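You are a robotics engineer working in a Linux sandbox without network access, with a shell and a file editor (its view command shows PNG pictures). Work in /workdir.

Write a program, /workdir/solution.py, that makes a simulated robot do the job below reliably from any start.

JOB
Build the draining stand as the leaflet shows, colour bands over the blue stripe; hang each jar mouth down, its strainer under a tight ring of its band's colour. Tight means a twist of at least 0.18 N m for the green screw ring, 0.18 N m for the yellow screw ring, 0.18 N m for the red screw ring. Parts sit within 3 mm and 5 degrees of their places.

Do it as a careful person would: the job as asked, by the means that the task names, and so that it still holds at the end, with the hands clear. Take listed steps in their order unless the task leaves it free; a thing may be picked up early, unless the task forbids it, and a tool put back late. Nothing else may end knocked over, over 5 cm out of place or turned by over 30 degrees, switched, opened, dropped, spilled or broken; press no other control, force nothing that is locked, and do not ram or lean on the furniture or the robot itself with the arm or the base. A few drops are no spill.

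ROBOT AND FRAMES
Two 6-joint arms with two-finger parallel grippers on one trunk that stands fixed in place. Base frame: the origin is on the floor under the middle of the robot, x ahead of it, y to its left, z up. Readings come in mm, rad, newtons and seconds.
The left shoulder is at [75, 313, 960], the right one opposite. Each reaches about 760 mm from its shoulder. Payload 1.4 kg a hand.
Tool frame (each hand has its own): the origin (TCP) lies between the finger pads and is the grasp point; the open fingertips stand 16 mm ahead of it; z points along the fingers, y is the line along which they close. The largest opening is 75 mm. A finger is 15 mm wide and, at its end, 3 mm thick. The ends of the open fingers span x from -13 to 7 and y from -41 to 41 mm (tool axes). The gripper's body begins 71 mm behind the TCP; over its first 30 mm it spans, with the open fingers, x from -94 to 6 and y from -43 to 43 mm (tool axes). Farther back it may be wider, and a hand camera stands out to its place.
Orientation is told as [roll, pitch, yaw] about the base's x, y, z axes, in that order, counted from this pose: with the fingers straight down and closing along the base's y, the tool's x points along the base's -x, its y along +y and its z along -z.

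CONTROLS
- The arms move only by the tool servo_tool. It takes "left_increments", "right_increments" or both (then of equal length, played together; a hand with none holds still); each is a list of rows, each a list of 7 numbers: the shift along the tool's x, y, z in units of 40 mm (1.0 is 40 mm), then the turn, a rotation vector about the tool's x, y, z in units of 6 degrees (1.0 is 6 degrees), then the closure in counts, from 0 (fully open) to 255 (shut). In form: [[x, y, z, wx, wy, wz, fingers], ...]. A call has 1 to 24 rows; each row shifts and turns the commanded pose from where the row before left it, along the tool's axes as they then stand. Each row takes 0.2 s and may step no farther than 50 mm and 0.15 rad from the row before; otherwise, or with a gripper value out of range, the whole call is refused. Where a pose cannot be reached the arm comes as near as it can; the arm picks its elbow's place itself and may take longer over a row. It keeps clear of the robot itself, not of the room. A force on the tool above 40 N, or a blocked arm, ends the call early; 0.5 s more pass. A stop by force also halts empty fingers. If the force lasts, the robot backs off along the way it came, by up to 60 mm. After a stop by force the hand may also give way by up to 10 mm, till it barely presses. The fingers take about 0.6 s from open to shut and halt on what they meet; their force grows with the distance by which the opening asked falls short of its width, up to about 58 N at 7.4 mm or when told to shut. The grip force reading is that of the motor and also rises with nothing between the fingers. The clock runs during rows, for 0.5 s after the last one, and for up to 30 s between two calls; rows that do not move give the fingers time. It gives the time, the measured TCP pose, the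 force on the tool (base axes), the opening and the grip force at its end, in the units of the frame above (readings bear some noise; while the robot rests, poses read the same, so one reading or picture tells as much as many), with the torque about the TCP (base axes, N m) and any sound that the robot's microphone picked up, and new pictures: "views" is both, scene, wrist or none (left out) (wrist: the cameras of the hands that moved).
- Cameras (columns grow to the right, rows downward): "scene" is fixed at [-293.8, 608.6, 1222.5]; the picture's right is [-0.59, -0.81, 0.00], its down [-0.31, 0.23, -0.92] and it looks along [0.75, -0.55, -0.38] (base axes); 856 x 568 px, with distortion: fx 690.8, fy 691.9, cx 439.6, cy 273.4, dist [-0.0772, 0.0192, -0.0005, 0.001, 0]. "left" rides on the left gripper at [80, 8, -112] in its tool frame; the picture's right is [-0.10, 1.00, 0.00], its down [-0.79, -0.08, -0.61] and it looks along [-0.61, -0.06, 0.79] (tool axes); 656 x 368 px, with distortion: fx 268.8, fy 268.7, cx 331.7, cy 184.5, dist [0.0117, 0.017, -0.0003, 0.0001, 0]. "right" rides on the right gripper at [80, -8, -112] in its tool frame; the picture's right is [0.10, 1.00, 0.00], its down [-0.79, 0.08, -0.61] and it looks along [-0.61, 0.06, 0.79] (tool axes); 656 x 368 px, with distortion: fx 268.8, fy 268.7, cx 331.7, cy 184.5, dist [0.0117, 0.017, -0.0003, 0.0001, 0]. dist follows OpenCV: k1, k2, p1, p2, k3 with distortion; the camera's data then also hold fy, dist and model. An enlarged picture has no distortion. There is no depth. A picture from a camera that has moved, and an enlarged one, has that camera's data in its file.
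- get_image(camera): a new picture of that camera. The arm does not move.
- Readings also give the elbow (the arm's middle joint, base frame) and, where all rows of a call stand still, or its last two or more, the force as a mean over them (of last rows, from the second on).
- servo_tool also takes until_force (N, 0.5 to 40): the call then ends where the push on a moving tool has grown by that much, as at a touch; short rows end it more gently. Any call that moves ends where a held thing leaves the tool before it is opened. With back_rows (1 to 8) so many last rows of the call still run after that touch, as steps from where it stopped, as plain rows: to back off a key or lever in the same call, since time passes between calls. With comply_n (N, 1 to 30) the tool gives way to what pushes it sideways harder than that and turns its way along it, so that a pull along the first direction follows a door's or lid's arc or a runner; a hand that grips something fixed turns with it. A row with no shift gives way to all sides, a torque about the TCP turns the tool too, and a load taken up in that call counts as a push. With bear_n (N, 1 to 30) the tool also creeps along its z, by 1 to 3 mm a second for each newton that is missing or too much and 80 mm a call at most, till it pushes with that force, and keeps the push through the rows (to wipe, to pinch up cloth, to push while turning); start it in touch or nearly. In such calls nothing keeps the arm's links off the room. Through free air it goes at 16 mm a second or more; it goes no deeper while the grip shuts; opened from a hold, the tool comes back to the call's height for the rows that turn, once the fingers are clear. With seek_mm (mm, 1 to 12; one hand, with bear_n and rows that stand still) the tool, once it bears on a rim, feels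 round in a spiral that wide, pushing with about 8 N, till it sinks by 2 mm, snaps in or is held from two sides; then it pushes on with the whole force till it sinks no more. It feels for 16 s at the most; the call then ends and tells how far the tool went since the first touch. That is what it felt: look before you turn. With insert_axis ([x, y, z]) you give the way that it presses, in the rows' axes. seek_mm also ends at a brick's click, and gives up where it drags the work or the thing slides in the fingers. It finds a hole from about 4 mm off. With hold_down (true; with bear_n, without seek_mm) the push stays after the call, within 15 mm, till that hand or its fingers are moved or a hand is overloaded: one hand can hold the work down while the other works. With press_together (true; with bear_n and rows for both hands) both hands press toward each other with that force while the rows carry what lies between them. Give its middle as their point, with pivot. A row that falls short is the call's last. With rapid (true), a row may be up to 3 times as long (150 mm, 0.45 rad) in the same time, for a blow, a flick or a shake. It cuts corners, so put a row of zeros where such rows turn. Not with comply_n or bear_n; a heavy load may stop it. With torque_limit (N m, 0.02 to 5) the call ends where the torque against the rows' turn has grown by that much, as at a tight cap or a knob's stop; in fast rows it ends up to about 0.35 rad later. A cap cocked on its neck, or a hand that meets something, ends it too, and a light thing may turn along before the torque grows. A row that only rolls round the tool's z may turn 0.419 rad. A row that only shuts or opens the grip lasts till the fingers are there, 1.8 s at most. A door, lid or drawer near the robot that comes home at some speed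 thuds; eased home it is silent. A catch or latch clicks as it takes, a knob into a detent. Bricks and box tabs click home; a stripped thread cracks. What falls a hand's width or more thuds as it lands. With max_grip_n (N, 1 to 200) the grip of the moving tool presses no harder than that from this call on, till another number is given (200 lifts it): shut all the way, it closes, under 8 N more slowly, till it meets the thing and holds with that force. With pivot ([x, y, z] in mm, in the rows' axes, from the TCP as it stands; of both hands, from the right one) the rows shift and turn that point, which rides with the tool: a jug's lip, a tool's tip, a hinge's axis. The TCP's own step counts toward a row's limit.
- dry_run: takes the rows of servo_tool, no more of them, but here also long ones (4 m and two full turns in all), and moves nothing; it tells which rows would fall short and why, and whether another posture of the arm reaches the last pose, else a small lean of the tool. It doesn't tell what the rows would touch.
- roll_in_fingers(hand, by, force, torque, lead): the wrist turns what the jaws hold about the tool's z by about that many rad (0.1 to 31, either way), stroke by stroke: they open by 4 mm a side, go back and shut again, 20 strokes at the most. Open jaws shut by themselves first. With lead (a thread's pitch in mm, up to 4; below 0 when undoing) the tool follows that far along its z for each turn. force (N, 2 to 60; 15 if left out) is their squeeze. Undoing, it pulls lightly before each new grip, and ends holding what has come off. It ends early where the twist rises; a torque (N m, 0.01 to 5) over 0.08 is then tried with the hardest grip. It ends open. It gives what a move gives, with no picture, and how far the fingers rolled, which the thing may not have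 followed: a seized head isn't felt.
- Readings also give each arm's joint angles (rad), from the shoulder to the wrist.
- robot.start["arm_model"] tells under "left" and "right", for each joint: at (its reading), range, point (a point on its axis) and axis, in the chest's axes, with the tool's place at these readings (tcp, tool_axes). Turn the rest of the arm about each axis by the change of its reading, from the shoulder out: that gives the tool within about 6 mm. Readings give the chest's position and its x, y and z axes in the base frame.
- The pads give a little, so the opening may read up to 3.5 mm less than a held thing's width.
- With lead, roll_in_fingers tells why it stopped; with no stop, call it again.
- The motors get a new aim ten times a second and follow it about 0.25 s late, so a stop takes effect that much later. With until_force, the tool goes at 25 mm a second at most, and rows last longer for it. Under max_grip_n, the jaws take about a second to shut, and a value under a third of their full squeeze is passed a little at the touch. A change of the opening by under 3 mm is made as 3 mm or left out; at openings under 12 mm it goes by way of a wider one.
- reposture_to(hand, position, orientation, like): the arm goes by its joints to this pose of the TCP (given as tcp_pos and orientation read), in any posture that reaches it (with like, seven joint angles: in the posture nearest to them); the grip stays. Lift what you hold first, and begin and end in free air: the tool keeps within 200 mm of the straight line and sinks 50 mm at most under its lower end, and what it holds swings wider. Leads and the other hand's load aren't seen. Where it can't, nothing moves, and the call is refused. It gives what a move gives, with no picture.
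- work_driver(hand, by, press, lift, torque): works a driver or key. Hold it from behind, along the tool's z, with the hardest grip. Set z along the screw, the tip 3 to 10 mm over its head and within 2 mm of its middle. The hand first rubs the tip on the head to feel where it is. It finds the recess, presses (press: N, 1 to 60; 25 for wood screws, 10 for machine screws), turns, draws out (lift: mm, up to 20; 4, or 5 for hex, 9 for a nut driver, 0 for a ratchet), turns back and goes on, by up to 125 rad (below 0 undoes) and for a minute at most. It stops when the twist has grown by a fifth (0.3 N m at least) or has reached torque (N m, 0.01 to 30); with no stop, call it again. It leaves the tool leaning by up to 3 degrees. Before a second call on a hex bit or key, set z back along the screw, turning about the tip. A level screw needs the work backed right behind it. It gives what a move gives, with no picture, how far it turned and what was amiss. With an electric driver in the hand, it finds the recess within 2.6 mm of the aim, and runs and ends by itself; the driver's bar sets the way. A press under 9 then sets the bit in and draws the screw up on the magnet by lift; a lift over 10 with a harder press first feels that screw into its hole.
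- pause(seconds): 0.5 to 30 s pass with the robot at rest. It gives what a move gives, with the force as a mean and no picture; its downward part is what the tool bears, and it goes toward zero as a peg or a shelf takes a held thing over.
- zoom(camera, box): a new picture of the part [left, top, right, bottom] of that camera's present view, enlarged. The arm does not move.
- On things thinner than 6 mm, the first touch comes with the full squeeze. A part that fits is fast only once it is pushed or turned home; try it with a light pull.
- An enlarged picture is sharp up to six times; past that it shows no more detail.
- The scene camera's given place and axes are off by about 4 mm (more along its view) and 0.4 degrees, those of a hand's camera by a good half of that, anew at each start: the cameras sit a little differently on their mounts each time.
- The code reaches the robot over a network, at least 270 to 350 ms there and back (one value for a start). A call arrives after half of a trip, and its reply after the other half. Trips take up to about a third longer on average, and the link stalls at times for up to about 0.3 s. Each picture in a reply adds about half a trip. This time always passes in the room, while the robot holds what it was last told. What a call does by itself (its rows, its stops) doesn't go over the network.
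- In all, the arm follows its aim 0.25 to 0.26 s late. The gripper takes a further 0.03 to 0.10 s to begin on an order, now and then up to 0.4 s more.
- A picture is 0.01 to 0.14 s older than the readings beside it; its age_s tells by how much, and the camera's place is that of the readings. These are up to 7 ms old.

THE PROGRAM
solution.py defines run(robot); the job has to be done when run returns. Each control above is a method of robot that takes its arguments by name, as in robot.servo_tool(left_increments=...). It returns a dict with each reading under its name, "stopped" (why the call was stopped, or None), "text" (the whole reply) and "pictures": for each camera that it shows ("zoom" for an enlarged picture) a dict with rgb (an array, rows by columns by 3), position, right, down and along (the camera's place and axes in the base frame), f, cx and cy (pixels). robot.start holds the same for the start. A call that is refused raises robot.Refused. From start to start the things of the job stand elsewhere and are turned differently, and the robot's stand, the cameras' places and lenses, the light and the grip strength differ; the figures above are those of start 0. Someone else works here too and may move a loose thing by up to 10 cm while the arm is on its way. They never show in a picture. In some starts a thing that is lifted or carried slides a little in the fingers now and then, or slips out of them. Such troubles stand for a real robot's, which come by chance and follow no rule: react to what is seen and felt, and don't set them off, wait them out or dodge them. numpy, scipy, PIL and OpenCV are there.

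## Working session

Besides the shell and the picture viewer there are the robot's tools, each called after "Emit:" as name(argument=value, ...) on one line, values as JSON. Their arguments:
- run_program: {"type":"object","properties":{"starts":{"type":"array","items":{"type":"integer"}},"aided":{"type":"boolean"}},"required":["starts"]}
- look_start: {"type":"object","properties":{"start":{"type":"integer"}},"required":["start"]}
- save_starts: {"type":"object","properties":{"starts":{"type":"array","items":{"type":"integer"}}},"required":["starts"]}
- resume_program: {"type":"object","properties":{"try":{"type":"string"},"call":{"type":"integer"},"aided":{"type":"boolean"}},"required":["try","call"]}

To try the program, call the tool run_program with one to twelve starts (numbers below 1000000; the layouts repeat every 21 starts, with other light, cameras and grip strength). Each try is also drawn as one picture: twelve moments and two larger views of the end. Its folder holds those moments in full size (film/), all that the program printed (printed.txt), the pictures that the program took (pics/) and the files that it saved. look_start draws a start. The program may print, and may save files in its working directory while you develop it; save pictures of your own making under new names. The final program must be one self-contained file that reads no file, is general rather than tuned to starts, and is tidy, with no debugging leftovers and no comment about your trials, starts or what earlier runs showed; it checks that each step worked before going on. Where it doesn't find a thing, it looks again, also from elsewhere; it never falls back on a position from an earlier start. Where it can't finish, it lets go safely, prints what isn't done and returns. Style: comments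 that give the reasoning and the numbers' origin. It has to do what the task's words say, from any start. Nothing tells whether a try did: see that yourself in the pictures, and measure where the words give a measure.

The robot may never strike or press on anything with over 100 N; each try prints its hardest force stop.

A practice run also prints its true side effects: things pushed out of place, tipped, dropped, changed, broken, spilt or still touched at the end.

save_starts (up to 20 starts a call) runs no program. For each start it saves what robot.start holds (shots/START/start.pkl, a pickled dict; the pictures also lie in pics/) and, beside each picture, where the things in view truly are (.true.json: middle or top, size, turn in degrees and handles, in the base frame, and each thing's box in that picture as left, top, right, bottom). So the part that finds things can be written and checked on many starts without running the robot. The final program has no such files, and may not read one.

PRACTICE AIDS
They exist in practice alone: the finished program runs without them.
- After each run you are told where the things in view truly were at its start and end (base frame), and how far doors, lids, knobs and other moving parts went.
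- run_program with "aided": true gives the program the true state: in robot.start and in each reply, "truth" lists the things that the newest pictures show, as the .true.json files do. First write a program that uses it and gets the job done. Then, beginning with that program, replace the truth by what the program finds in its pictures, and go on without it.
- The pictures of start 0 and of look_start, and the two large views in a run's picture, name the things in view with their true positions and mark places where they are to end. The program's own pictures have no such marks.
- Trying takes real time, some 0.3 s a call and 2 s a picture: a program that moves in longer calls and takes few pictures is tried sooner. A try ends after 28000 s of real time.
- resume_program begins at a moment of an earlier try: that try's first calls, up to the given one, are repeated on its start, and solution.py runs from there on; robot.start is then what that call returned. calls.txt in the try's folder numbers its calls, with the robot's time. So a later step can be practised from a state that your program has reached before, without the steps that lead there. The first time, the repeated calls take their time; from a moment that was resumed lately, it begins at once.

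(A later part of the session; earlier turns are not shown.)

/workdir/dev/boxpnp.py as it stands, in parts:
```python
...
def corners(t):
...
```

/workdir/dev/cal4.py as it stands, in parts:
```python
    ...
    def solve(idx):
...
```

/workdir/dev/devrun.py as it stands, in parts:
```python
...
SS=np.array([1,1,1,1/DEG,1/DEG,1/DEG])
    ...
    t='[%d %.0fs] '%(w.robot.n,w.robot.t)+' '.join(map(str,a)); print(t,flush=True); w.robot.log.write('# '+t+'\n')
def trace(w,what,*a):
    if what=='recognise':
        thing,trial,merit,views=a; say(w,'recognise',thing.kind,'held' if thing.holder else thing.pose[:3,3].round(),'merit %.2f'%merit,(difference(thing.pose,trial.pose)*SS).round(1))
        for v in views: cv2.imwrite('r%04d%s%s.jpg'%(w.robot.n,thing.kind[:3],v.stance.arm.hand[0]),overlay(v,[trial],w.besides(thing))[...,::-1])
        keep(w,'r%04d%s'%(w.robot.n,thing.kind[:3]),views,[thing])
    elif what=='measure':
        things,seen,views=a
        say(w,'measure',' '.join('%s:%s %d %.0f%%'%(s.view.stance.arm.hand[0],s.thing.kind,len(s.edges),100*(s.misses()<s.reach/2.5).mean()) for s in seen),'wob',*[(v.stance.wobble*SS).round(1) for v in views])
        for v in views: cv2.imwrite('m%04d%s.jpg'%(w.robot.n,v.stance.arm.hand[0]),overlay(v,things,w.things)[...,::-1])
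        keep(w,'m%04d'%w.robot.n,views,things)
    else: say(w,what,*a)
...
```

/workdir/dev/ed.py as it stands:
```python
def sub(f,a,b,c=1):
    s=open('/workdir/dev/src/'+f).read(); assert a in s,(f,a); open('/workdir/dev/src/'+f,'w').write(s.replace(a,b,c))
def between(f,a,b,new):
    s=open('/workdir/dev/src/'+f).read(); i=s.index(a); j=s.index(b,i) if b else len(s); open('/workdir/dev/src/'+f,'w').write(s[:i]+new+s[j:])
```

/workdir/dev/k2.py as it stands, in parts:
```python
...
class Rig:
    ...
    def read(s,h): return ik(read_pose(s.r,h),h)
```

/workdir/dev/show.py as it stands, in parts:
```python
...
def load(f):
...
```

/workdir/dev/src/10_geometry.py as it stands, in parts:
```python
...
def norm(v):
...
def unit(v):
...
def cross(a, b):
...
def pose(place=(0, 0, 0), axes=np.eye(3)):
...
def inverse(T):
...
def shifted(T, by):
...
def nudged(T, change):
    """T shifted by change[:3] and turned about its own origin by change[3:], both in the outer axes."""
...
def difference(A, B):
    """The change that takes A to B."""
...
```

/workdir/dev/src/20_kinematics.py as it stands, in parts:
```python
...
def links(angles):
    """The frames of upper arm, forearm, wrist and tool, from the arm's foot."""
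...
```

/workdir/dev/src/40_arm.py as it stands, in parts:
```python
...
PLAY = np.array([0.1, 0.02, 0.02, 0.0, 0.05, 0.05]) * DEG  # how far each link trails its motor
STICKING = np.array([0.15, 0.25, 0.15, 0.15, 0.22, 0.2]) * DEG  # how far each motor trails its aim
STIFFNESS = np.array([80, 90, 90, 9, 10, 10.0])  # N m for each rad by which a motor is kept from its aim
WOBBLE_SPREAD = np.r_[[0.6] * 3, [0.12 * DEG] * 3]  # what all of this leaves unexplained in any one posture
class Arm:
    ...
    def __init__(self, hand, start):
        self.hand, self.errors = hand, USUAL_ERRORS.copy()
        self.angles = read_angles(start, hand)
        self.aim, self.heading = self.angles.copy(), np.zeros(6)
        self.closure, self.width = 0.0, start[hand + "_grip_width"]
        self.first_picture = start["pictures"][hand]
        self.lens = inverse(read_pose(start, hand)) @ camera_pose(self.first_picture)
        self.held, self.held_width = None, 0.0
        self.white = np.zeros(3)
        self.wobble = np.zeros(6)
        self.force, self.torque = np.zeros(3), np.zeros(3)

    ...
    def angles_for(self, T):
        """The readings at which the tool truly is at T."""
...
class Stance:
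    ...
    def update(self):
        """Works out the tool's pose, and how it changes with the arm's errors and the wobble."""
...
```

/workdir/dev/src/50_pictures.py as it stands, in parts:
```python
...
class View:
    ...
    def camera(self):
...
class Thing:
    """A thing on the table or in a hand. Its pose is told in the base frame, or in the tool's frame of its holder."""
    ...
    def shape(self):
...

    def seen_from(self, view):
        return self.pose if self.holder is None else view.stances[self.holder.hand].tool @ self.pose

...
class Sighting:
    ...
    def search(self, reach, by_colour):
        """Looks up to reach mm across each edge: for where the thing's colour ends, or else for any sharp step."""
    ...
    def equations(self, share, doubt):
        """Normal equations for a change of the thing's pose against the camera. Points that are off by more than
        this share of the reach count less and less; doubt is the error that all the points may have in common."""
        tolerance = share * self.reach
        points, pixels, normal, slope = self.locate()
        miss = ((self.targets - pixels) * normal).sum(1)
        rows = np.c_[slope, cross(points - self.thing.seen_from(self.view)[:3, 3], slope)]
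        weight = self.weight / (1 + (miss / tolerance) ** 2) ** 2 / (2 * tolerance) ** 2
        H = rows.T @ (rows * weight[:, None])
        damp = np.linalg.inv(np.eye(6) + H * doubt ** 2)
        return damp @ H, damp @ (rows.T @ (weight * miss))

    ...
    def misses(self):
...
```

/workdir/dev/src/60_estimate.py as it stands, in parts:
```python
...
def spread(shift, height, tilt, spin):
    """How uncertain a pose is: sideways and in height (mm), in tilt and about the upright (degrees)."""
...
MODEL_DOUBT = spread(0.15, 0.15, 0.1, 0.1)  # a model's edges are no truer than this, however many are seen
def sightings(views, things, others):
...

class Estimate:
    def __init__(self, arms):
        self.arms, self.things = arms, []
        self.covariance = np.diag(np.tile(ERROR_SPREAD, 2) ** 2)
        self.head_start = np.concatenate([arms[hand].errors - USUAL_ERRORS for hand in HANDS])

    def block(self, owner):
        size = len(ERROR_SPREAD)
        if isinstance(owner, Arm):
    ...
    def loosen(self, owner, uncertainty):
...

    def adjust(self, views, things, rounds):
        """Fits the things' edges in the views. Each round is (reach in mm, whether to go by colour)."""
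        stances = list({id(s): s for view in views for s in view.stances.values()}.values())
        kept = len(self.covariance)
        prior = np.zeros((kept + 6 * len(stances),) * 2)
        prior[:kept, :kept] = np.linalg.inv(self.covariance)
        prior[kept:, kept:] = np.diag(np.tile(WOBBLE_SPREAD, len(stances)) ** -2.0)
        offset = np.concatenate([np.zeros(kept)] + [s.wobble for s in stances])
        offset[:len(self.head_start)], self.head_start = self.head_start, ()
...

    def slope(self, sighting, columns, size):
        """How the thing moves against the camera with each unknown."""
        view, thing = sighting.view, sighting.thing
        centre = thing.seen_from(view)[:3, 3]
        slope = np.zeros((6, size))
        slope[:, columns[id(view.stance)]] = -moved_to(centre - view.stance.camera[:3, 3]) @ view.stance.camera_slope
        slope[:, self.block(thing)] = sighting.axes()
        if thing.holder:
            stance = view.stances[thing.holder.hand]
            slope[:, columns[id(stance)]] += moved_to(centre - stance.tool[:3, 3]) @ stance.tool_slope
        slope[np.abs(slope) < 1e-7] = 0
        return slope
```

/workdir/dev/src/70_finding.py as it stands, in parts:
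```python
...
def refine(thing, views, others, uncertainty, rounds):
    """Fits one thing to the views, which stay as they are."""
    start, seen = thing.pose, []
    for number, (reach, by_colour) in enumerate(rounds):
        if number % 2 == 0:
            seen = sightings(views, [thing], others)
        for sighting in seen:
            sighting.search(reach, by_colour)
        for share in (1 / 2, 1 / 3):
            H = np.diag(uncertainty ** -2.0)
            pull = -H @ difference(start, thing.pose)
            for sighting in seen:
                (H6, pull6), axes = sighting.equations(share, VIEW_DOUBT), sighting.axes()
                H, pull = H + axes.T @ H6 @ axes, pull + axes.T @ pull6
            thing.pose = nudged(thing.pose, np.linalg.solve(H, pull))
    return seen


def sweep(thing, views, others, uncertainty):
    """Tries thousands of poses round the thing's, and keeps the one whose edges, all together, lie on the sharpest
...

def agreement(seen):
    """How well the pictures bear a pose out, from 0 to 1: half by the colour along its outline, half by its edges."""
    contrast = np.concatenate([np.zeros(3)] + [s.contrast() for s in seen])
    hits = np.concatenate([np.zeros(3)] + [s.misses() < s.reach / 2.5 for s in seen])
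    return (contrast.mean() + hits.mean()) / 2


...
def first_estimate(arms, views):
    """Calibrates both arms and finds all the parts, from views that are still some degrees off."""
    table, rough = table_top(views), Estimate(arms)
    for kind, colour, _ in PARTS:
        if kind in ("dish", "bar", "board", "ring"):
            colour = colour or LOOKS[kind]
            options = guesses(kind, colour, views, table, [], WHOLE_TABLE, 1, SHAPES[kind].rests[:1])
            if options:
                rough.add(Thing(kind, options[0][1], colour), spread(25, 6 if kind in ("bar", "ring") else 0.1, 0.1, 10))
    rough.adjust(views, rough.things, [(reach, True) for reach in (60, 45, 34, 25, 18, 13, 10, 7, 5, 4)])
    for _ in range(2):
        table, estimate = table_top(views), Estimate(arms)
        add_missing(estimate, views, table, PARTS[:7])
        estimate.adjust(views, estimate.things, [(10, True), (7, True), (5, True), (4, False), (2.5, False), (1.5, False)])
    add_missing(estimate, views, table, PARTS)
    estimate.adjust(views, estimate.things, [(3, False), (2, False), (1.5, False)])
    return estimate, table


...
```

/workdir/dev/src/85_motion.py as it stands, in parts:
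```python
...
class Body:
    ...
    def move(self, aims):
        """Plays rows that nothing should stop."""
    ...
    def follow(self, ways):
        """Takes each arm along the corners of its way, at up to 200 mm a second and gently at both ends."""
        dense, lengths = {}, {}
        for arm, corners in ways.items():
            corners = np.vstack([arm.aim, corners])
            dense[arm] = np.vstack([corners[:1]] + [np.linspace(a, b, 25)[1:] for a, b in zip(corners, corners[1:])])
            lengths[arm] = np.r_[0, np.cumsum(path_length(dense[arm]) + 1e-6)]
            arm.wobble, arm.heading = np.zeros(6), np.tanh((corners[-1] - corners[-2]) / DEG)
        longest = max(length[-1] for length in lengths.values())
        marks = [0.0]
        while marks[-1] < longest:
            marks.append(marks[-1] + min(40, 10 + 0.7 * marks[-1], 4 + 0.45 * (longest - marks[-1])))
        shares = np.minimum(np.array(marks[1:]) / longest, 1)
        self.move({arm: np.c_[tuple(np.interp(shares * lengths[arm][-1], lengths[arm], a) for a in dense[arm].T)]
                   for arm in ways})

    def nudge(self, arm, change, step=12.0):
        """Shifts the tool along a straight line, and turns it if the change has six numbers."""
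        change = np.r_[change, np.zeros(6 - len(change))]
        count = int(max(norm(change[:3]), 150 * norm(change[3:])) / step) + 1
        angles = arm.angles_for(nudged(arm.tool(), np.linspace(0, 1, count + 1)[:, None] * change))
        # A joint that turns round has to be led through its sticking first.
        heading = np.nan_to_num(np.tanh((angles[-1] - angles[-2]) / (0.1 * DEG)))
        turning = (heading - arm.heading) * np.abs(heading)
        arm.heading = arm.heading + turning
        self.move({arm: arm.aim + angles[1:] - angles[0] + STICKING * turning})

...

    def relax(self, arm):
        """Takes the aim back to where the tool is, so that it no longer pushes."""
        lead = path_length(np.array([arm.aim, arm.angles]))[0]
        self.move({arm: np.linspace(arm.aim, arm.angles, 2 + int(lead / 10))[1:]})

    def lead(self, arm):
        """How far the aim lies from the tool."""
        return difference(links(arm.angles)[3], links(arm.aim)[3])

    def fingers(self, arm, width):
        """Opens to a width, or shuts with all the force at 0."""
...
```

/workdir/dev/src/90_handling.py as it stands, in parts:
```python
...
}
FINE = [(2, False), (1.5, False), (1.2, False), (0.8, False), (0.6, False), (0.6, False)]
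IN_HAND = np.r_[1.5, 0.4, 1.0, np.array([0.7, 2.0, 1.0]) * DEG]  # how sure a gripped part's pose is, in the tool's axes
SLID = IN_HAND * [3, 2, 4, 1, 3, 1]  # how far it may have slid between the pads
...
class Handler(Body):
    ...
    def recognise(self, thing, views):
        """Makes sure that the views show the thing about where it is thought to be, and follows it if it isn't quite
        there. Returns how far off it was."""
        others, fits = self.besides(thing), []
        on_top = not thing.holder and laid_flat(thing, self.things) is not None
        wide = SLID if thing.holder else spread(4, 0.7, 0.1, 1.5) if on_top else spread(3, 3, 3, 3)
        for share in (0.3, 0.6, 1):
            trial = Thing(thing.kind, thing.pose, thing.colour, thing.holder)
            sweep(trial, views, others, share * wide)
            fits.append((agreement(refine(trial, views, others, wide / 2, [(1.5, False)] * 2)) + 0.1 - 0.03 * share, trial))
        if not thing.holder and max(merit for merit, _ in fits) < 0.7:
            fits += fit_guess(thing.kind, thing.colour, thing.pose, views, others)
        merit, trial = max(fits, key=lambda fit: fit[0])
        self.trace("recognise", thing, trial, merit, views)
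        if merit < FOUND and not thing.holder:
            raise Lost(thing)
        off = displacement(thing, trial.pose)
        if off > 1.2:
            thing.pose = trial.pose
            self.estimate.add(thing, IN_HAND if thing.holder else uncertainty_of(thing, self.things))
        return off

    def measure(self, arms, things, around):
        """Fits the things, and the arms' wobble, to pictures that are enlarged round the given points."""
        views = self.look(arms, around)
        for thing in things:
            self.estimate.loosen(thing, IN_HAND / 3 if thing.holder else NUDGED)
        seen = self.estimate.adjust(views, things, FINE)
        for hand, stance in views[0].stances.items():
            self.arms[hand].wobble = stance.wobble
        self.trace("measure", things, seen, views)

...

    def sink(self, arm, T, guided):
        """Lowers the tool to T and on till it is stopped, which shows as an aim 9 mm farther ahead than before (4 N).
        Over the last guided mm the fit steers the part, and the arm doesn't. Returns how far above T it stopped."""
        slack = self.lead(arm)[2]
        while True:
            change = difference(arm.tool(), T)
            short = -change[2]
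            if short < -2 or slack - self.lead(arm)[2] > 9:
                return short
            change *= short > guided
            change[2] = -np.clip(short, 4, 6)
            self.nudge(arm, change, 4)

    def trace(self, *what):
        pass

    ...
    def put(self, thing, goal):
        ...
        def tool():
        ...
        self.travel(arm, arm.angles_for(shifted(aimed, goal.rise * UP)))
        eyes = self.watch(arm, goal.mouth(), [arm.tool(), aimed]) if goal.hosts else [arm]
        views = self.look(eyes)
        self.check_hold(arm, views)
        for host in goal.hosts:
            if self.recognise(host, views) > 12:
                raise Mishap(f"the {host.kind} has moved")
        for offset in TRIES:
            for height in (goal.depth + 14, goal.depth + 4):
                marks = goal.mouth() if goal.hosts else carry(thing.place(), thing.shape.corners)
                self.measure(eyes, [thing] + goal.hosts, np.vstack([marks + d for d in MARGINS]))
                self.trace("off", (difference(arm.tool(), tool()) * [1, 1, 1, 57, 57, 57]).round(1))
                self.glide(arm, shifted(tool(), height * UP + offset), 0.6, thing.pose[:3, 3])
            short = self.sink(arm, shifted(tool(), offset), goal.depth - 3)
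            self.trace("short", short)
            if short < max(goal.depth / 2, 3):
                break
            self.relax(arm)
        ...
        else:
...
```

View /workdir/view/a.png

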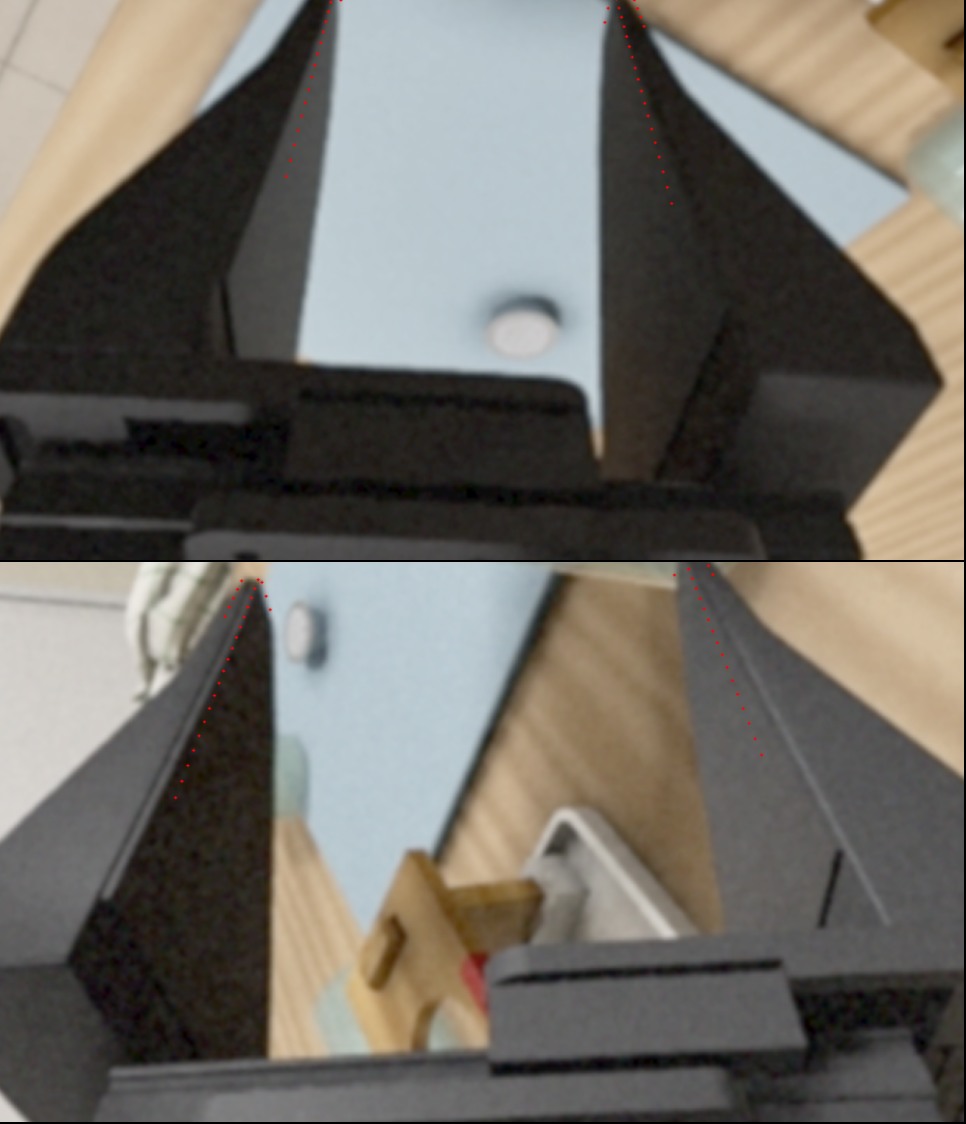

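```bash
cd /workdir/dev && python - <<'E'
from ed import *
sub('50_pictures.py','''        damp = np.linalg.inv(np.eye(6) + H * doubt ** 2)
''','''        # Distance shows only in the apparent size, and the model's size is true to some 0.3 mm.
        sight = np.r_[points.mean(0) - self.view.camera[:3, 3], 0, 0, 0] * 0.3 / self.thing.shape.radius
        damp = np.linalg.inv(np.eye(6) + H @ (np.diag(doubt ** 2) + np.outer(sight, sight)))
''')
between('60_estimate.py','    def adjust(','    def slope(','''    def adjust(self, views, rounds):
        """Fits everything to what the views show. rounds yields, one after the other, lists of their sightings."""
        stances = list({id(s): s for view in views for s in view.stances.values()}.values())
        kept = len(self.covariance)
        prior = np.zeros((kept + 6 * len(stances),) * 2)
        prior[:kept, :kept] = np.linalg.inv(self.covariance)
        prior[kept:, kept:] = np.diag(np.tile(WOBBLE_SPREAD, len(stances)) ** -2.0)
        offset = np.concatenate([np.zeros(kept)] + [s.wobble for s in stances])
        offset[:len(self.head_start)], self.head_start = self.head_start, ()
        columns = {id(s): np.r_[self.block(s.arm), kept + 6 * i + np.arange(6)] for i, s in enumerate(stances)}
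        H = prior
        for stance in stances:
            stance.update()
        for seen in rounds:
            for share in (1 / 2, 1 / 3):
                H, pull = prior.copy(), -prior @ offset
                for sighting in seen:
                    slope = self.slope(sighting, columns, len(prior))
                    used = np.flatnonzero(slope.any(0))
                    H6, pull6 = sighting.equations(share, MODEL_DOUBT)
                    H[np.ix_(used, used)] += slope[:, used].T @ H6 @ slope[:, used]
                    pull[used] += slope[:, used].T @ pull6
                change = np.linalg.solve(H, pull)
                offset += change
                for arm in self.arms.values():
                    arm.errors = arm.errors + change[self.block(arm)]
                for thing in self.things:
                    thing.pose = nudged(thing.pose, change[self.block(thing)])
                for stance in stances:
                    stance.wobble = offset[columns[id(stance)][-6:]]
                    stance.update()
        self.covariance = np.linalg.inv(H)[:kept, :kept]

''')
sub('60_estimate.py','''class Estimate:''','''def searches(views, things, others, rounds):
    """Looks for the things' edges again and again. Each round is (reach in mm, whether to go by colour)."""
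    for number, (reach, by_colour) in enumerate(rounds):
        if number % 2 == 0:
            seen = sightings(views, things, others)
        for sighting in seen:
            sighting.search(reach, by_colour)
        yield seen


class Estimate:''')
sub('70_finding.py','''    for number, (reach, by_colour) in enumerate(rounds):
        if number % 2 == 0:
            seen = sightings(views, [thing], others)
        for sighting in seen:
            sighting.search(reach, by_colour)
        for share''','''    for seen in searches(views, [thing], others, rounds):
        for share''')
sub('70_finding.py','''def agreement(seen):''','''class Fix:
    """Where one view by itself puts a thing. It takes a sighting's place in the joint estimate."""

    def __init__(self, sighting, others, uncertainty):
        self.view, self.thing, self.axes = sighting.view, sighting.thing, sighting.axes
        trial, others = self.thing.copy(), [other for other in others if other is not self.thing]
        sweep(trial, [self.view], others, uncertainty)
        self.seen = refine(trial, [self.view], others, uncertainty, [(1, False), (0.6, False)])
        self.sureness = sum((seen.equations(1 / 3, MODEL_DOUBT)[0] for seen in self.seen), np.zeros((6, 6)))
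        self.pose = inverse(self.view.camera) @ trial.seen_from(self.view)

    def equations(self, *_):
        """A fix that is more than five times its own error from what all else says counts less and less."""
        miss = difference(self.thing.seen_from(self.view), self.view.camera @ self.pose)
        H = self.sureness / (1 + miss @ self.sureness @ miss / 25)
        return H, H @ miss


def agreement(seen):''')
sub('70_finding.py','rough.adjust(views, rough.things, [(reach, True) for reach in (60, 45, 34, 25, 18, 13, 10, 7, 5, 4)])',
 'rough.adjust(views, searches(views, rough.things, rough.things, [(r, True) for r in (60, 45, 34, 25, 18, 13, 10, 7, 5, 4)]))')
sub('70_finding.py','''        estimate.adjust(views, estimate.things, [(10, True), (7, True), (5, True), (4, False), (2.5, False), (1.5, False)])''',
'''        rounds = [(10, True), (7, True), (5, True), (4, False), (2.5, False), (1.5, False)]
        estimate.adjust(views, searches(views, estimate.things, estimate.things, rounds))''')
sub('70_finding.py','estimate.adjust(views, estimate.things, [(3, False), (2, False), (1.5, False)])','estimate.adjust(views, searches(views, estimate.things, estimate.things, [(3, False), (2, False), (1.5, False)]))')
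sub('50_pictures.py','''    def seen_from(self, view):''','''    def copy(self):
        return Thing(self.kind, self.pose, self.colour, self.holder)

    def seen_from(self, view):''')
sub('90_handling.py','trial = Thing(thing.kind, thing.pose, thing.colour, thing.holder)','trial = thing.copy()')
sub('90_handling.py','''        seen = self.estimate.adjust(views, things, FINE)
''','''        seen = [Fix(sighting, self.things, spread(1.5, 1.5, 1, 1)) for sighting in sightings(views, things, self.things)]
        self.estimate.adjust(views, [seen] * 3)
''')
sub('90_handling.py','FINE = [(2, False), (1.5, False), (1.2, False), (0.8, False), (0.6, False), (0.6, False)]\n','')
between('85_motion.py','    def nudge(','    def relax(','''    def line_to(self, arm, change, step):
        """Aims that shift the tool along a straight line, and turn it if the change has six numbers."""
        change = np.r_[change, np.zeros(6 - len(change))]
        count = int(max(norm(change[:3]), 150 * norm(change[3:])) / step) + 1
        angles = arm.angles_for(nudged(arm.tool(), np.linspace(0, 1, count + 1)[:, None] * change))
        return arm.aim + angles[1:] - angles[0]

    def nudge(self, arm, change, step=12.0):
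        self.move({arm: self.line_to(arm, change, step)})

    def glide(self, arm, T, within=1.0, point=(0, 0, 0), height=0.6):
        """Goes straight to a pose through free air, and corrects till this point of the tool reads within so many mm
        of its place; an error in height counts by the given share."""
        for attempt in range(6):
            now = arm.tool()
            change = difference(now, T)
            miss = (T - now)[:3] @ np.r_[point, 1]
            if max(norm(miss * [1, 1, height]), 80 * norm(change[3:])) < within:
                break
            aims = self.line_to(arm, change * (np.array([1, 1, height, 0.5, 0.5, 0.5]) if attempt else 1), 12)
            # A joint only moves once its aim leads by its sticking. Making up half of that keeps it from hunting.
            way = np.tanh((aims[-1] - arm.aim) / (0.08 * DEG))
            aims += 0.5 * np.abs(way) * (STICKING * way - (arm.aim - arm.angles))
            self.move({arm: np.vstack([aims, aims[-1]])})

''')
sub('85_motion.py','            arm.wobble, arm.heading = np.zeros(6), np.tanh((corners[-1] - corners[-2]) / DEG)','            arm.wobble = np.zeros(6)')
sub('85_motion.py','''    def lead(self, arm):
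        """How far the aim lies from the tool."""
        return difference(links(arm.angles)[3], links(arm.aim)[3])

''','')
sub('40_arm.py','self.aim, self.heading = self.angles.copy(), np.zeros(6)','self.aim = self.angles.copy()')
sub('40_arm.py','[0.15, 0.25, 0.15, 0.15, 0.22, 0.2]','[0.12, 0.25, 0.1, 0.1, 0.14, 0.13]')
between('90_handling.py','    def sink(','    def trace(','''    def sink(self, arm, T, guided):
        """Lowers the tool to T and on till it is stopped: till three steps of 4 mm, some 4 N, bring it no farther.
        Over the last guided mm the fit steers the part, and the arm doesn't. Returns how far above T it stopped."""
        heights = []
        while True:
            change = difference(arm.tool(), T)
            heights.append(-change[2])
            if heights[-1] < -2.5 or len(heights) > 3 and heights[-4] - heights[-1] < 2:
                return heights[-1]
            change *= 0.6 * (heights[-1] > guided)
            change[2] = -4
            self.nudge(arm, change, 4.1)

''')
sub('90_handling.py','self.glide(arm, shifted(tool(), height * UP + offset), 0.6, thing.pose[:3, 3])','self.glide(arm, shifted(tool(), height * UP + offset), within, thing.pose[:3, 3], 0.3)')
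sub('90_handling.py','for height in (goal.depth + 14, goal.depth + 4):','for height, within in ((goal.depth + 14, 1.5), (goal.depth + 4, 0.8)):')
s=open('devrun.py').read()
s=s.replace("""' '.join('%s:%s %d %.0f%%'%(s.view.stance.arm.hand[0],s.thing.kind,len(s.edges),100*(s.misses()<s.reach/2.5).mean()) for s in seen)""","fixes(seen)")
s=s.replace("def trace(w,what,*a):","""def fixes(seen):
    o=''
    for f in seen:
        for s in f.seen:
            m=difference(f.thing.seen_from(f.view),f.view.camera@f.pose); u=unit(f.thing.seen_from(f.view)[:3,3]-f.view.camera[:3,3])
            o+='%s:%s %d %.0f%% (%.1f %.1f c%.0f) '%(f.view.stance.arm.hand[0],f.thing.kind[:4],len(s.edges),100*(s.misses()<s.reach/2.5).mean(),norm(cross(m[:3],u)),m[:3]@u,m@f.sureness@m)
    return o
def trace(w,what,*a):""")
open('devrun.py','w').write(s)
E
cat > t_fix.py <<'E'
from show import *
for n in sys.argv[1:]:
    views,things,est,_=load(f'/workdir/runs/{n}.pkl'); before=[t.pose for t in things]
    for t in things: est.loosen(t,IN_HAND/3 if t.holder else spread(1,.05,.02,.5))
    t0=time.time(); seen=[Fix(s,est.things,spread(1.5,1.5,1,1)) for s in sightings(views,things,est.things)]
    est.adjust(views,[seen]*3)
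    print(n,'%.1fs'%(time.time()-t0),fixes(seen)); print('     ',[(difference(b,t.pose)*SS).round(1) for b,t in zip(before,things)],[(v.stance.wobble*SS).round(1)[:3] for v in views])
E
python t_fix.py 013_start0/m0275 013_start0/m0285 013_start0/m0306 013_start0/m0332 013_start0/m0340 013_start0/m0355 013_start0/m0377 012_start0/m0172 012_start0/m0176
```

```text
013_start0/m0275 0.1s r:stra 68 88% (0.0 -1.4 c0) r:jar 224 21% (0.3 0.8 c18) l:stra 81 49% (0.2 -4.0 c2) l:jar 240 32% (0.1 0.6 c2) 
      [array([-0.2,  0. ,  0.4,  0.1,  0.4, -0. ]), array([-0.1, -0.3,  0. ,  0.1,  0. ,  0. ])] [array([ 0.1, -0.4, -0.6]), array([-0.1,  0.5, -0.2])]
013_start0/m0285 0.1s r:stra 70 84% (0.1 -1.5 c1) r:jar 180 39% (0.9 1.8 c64) l:stra 80 6% (0.2 -3.9 c2) l:jar 229 59% (0.2 0.0 c2) 
      [array([-0.2,  0. ,  0.6,  0.1,  0.1, -0. ]), array([ 0.3, -1. ,  0.1,  0. ,  0. ,  0.3])] [array([-0.2, -0.1, -1.2]), array([ 0.2,  0.4, -0. ])]
013_start0/m0306 0.1s r:stra 81 59% (0.1 -3.5 c2) r:jar 116 41% (0.5 1.7 c6) l:stra 84 48% (0.3 -4.1 c4) l:jar 110 45% (0.3 -1.1 c5) 
      [array([ 0.2, -0.3, -0.5,  0.4,  0. , -0. ]), array([ 0.2, -0.3,  0. , -0. , -0. , -0.9])] [array([-0.3,  0.1, -0.1]), array([0.2, 0.1, 0. ])]
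013_start0/m0332 0.1s l:ring 28 100% (0.0 -0.2 c0) l:jar 154 51% (0.1 0.5 c1) l:stra 80 80% (0.2 -2.1 c1) r:ring 38 82% (0.1 -0.7 c1) r:jar 151 50% (0.2 0.8 c1) r:stra 81 68% (0.1 -3.6 c4) 
      [array([-0.1,  0. ,  0.1, -0.1, -0.1,  0.1]), array([-0.1, -0.1,  0. ,  0. , -0. ,  0.1]), array([ 0.1, -0.3, -0.3,  0.2,  0.5, -0.2])] [array([ 0.3,  0.1, -0.2]), array([-0.3,  0.1,  0.2])]
013_start0/m0340 0.1s l:ring 76 88% (0.1 -2.3 c4) l:jar 126 56% (0.1 0.4 c8) l:stra 41 73% (0.3 -2.8 c2) r:ring 59 75% (0.1 -2.0 c2) r:jar 152 59% (0.2 1.5 c3) r:stra 55 73% (0.1 -3.7 c6) 
      [array([-0.4,  0. , -0.1, -0. , -0.7, -0. ]), array([ 0.1, -0.2,  0.1,  0. ,  0. , -0. ]), array([ 0.2, -0.4, -0.3,  0.3,  0.1, -0.4])] [array([ 0.2,  0.2, -0.3]), array([-0.3,  0. ,  0.1])]
013_start0/m0355 0.1s l:ring 76 86% (0.1 -2.2 c5) l:jar 121 60% (0.2 0.3 c9) l:stra 44 84% (0.1 -2.8 c2) r:ring 62 56% (0.0 -1.8 c2) r:jar 155 51% (0.2 1.6 c2) r:stra 53 62% (0.1 -3.2 c8) 
      [array([-0.5, -0. , -0.2,  0. , -1. , -0. ]), array([ 0.3,  0.1,  0. ,  0. ,  0. , -1.2]), array([-0. , -0.5, -0.1,  0.1,  0.1,  0.3])] [array([-0.2, -0.1, -0.1]), array([0.1, 0.2, 0.3])]
013_start0/m0377 0.1s l:ring 91 33% (0.0 -2.3 c1) l:jar 61 54% (0.5 -0.1 c5) l:stra 35 14% (1.2 1.3 c30) r:ring 93 63% (0.1 -3.3 c2) r:jar 66 61% (0.1 2.2 c5) r:stra 14 50% (7.1 -0.8 c807) 
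      [array([ 0. , -0.7, -0.1,  0.4,  0.2, -0.2]), array([-0.1, -0.7,  0. , -0. , -0. , -0.1]), array([ 0.2,  2.8, -0.2,  0. ,  0. , -0.2])] [array([ 0.2, -0.2,  0.4]), array([-0.3, -0.1,  0.3])]
012_start0/m0172 0.1s l:bar 209 86% (0.1 -0.2 c1) l:leg 78 1% (0.1 0.6 c1) l:leg 67 10% (0.4 -0.1 c2) r:bar 177 72% (0.5 -1.0 c7) r:leg 78 21% (0.5 -0.7 c2) r:leg 73 29% (0.2 0.2 c2) 
      [array([-0.2, -0.2,  0.3, -0. , -0. , -0. ]), array([ 0.9, -0.4,  0.1, -0. ,  0. , -0.1]), array([ 0.2, -0.6,  0.1, -0. , -0. , -0.6])] [array([-0. ,  0.2, -1.7]), array([-0.2,  0. , -1.4])]
012_start0/m0176 0.1s l:bar 226 94% (0.2 -0.1 c2) l:leg 49 47% (0.5 1.2 c6) l:leg 44 14% (0.4 -0.1 c2) r:bar 229 42% (0.4 -0.4 c6) r:leg 52 6% (0.4 0.9 c1) r:leg 46 11% (0.2 1.0 c3) 
      [array([-0.3, -0.2,  0.2,  0.1, -0. ,  0. ]), array([ 0.3, -0.5,  0.1, -0. ,  0. , -0.1]), array([ 0.6, -0.6,  0.1, -0. ,  0. , -0. ])] [array([-0.5,  0.2, -1.5]), array([ 0.2,  0. , -1.2])]
```

```bash
cd /workdir; ls; ls dev dev/src runs | head -120; wc -l dev/src/*
```

```text
dev
pics
runs
shots
solution.py
start0
survey
view
dev:
__pycache__
a.py
boxpnp.py
cal1.py
cal1_0.pkl
cal1_14.pkl
cal1_8.pkl
cal1_9.pkl
cal2.py
cal2_0.pkl
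cal2_14.pkl
cal2_8.pkl
cal2_9.pkl
cal3.py
cal4.py
cal5.py
devrun.py
dims.py
dims2.py
ed.py
eng.py
grip_view.py
k2.py
kin.py
lagplot.py
lib.py
meas.py
mont.py
o1.txt
o2.txt
off.py
rig.py
scan.py
sheet.py
show.py
src
stepplot.py
survey.pkl
survey_design.py
t1.py
t_board.py
t_col.py
t_find.py
t_first.py
t_fix.py
t_held.py
t_zoom.py
truecal.pkl

dev/src:
10_geometry.py
20_kinematics.py
30_shapes.py
40_arm.py
50_pictures.py
60_estimate.py
70_finding.py
80_planning.py
85_motion.py
90_handling.py

runs:
003_start0
004_start0
005_start0
005_start14
005_start8
005_start9
006_start0
006_start2
006_start9
007_start0
008_start0
008_start1
008_start10
008_start11
008_start2
008_start3
008_start4
008_start5
008_start6
008_start7
008_start8
008_start9
009_start0
010_start0
011_start0
012_start0
013_start0
014_start0
014_start12
014_start5
015_start0
015_start12
015_start5
  103 dev/src/10_geometry.py
   61 dev/src/20_kinematics.py
  232 dev/src/30_shapes.py
  104 dev/src/40_arm.py
  260 dev/src/50_pictures.py
  113 dev/src/60_estimate.py
  262 dev/src/70_finding.py
  255 dev/src/80_planning.py
  126 dev/src/85_motion.py
  303 dev/src/90_handling.py
 1819 total
```

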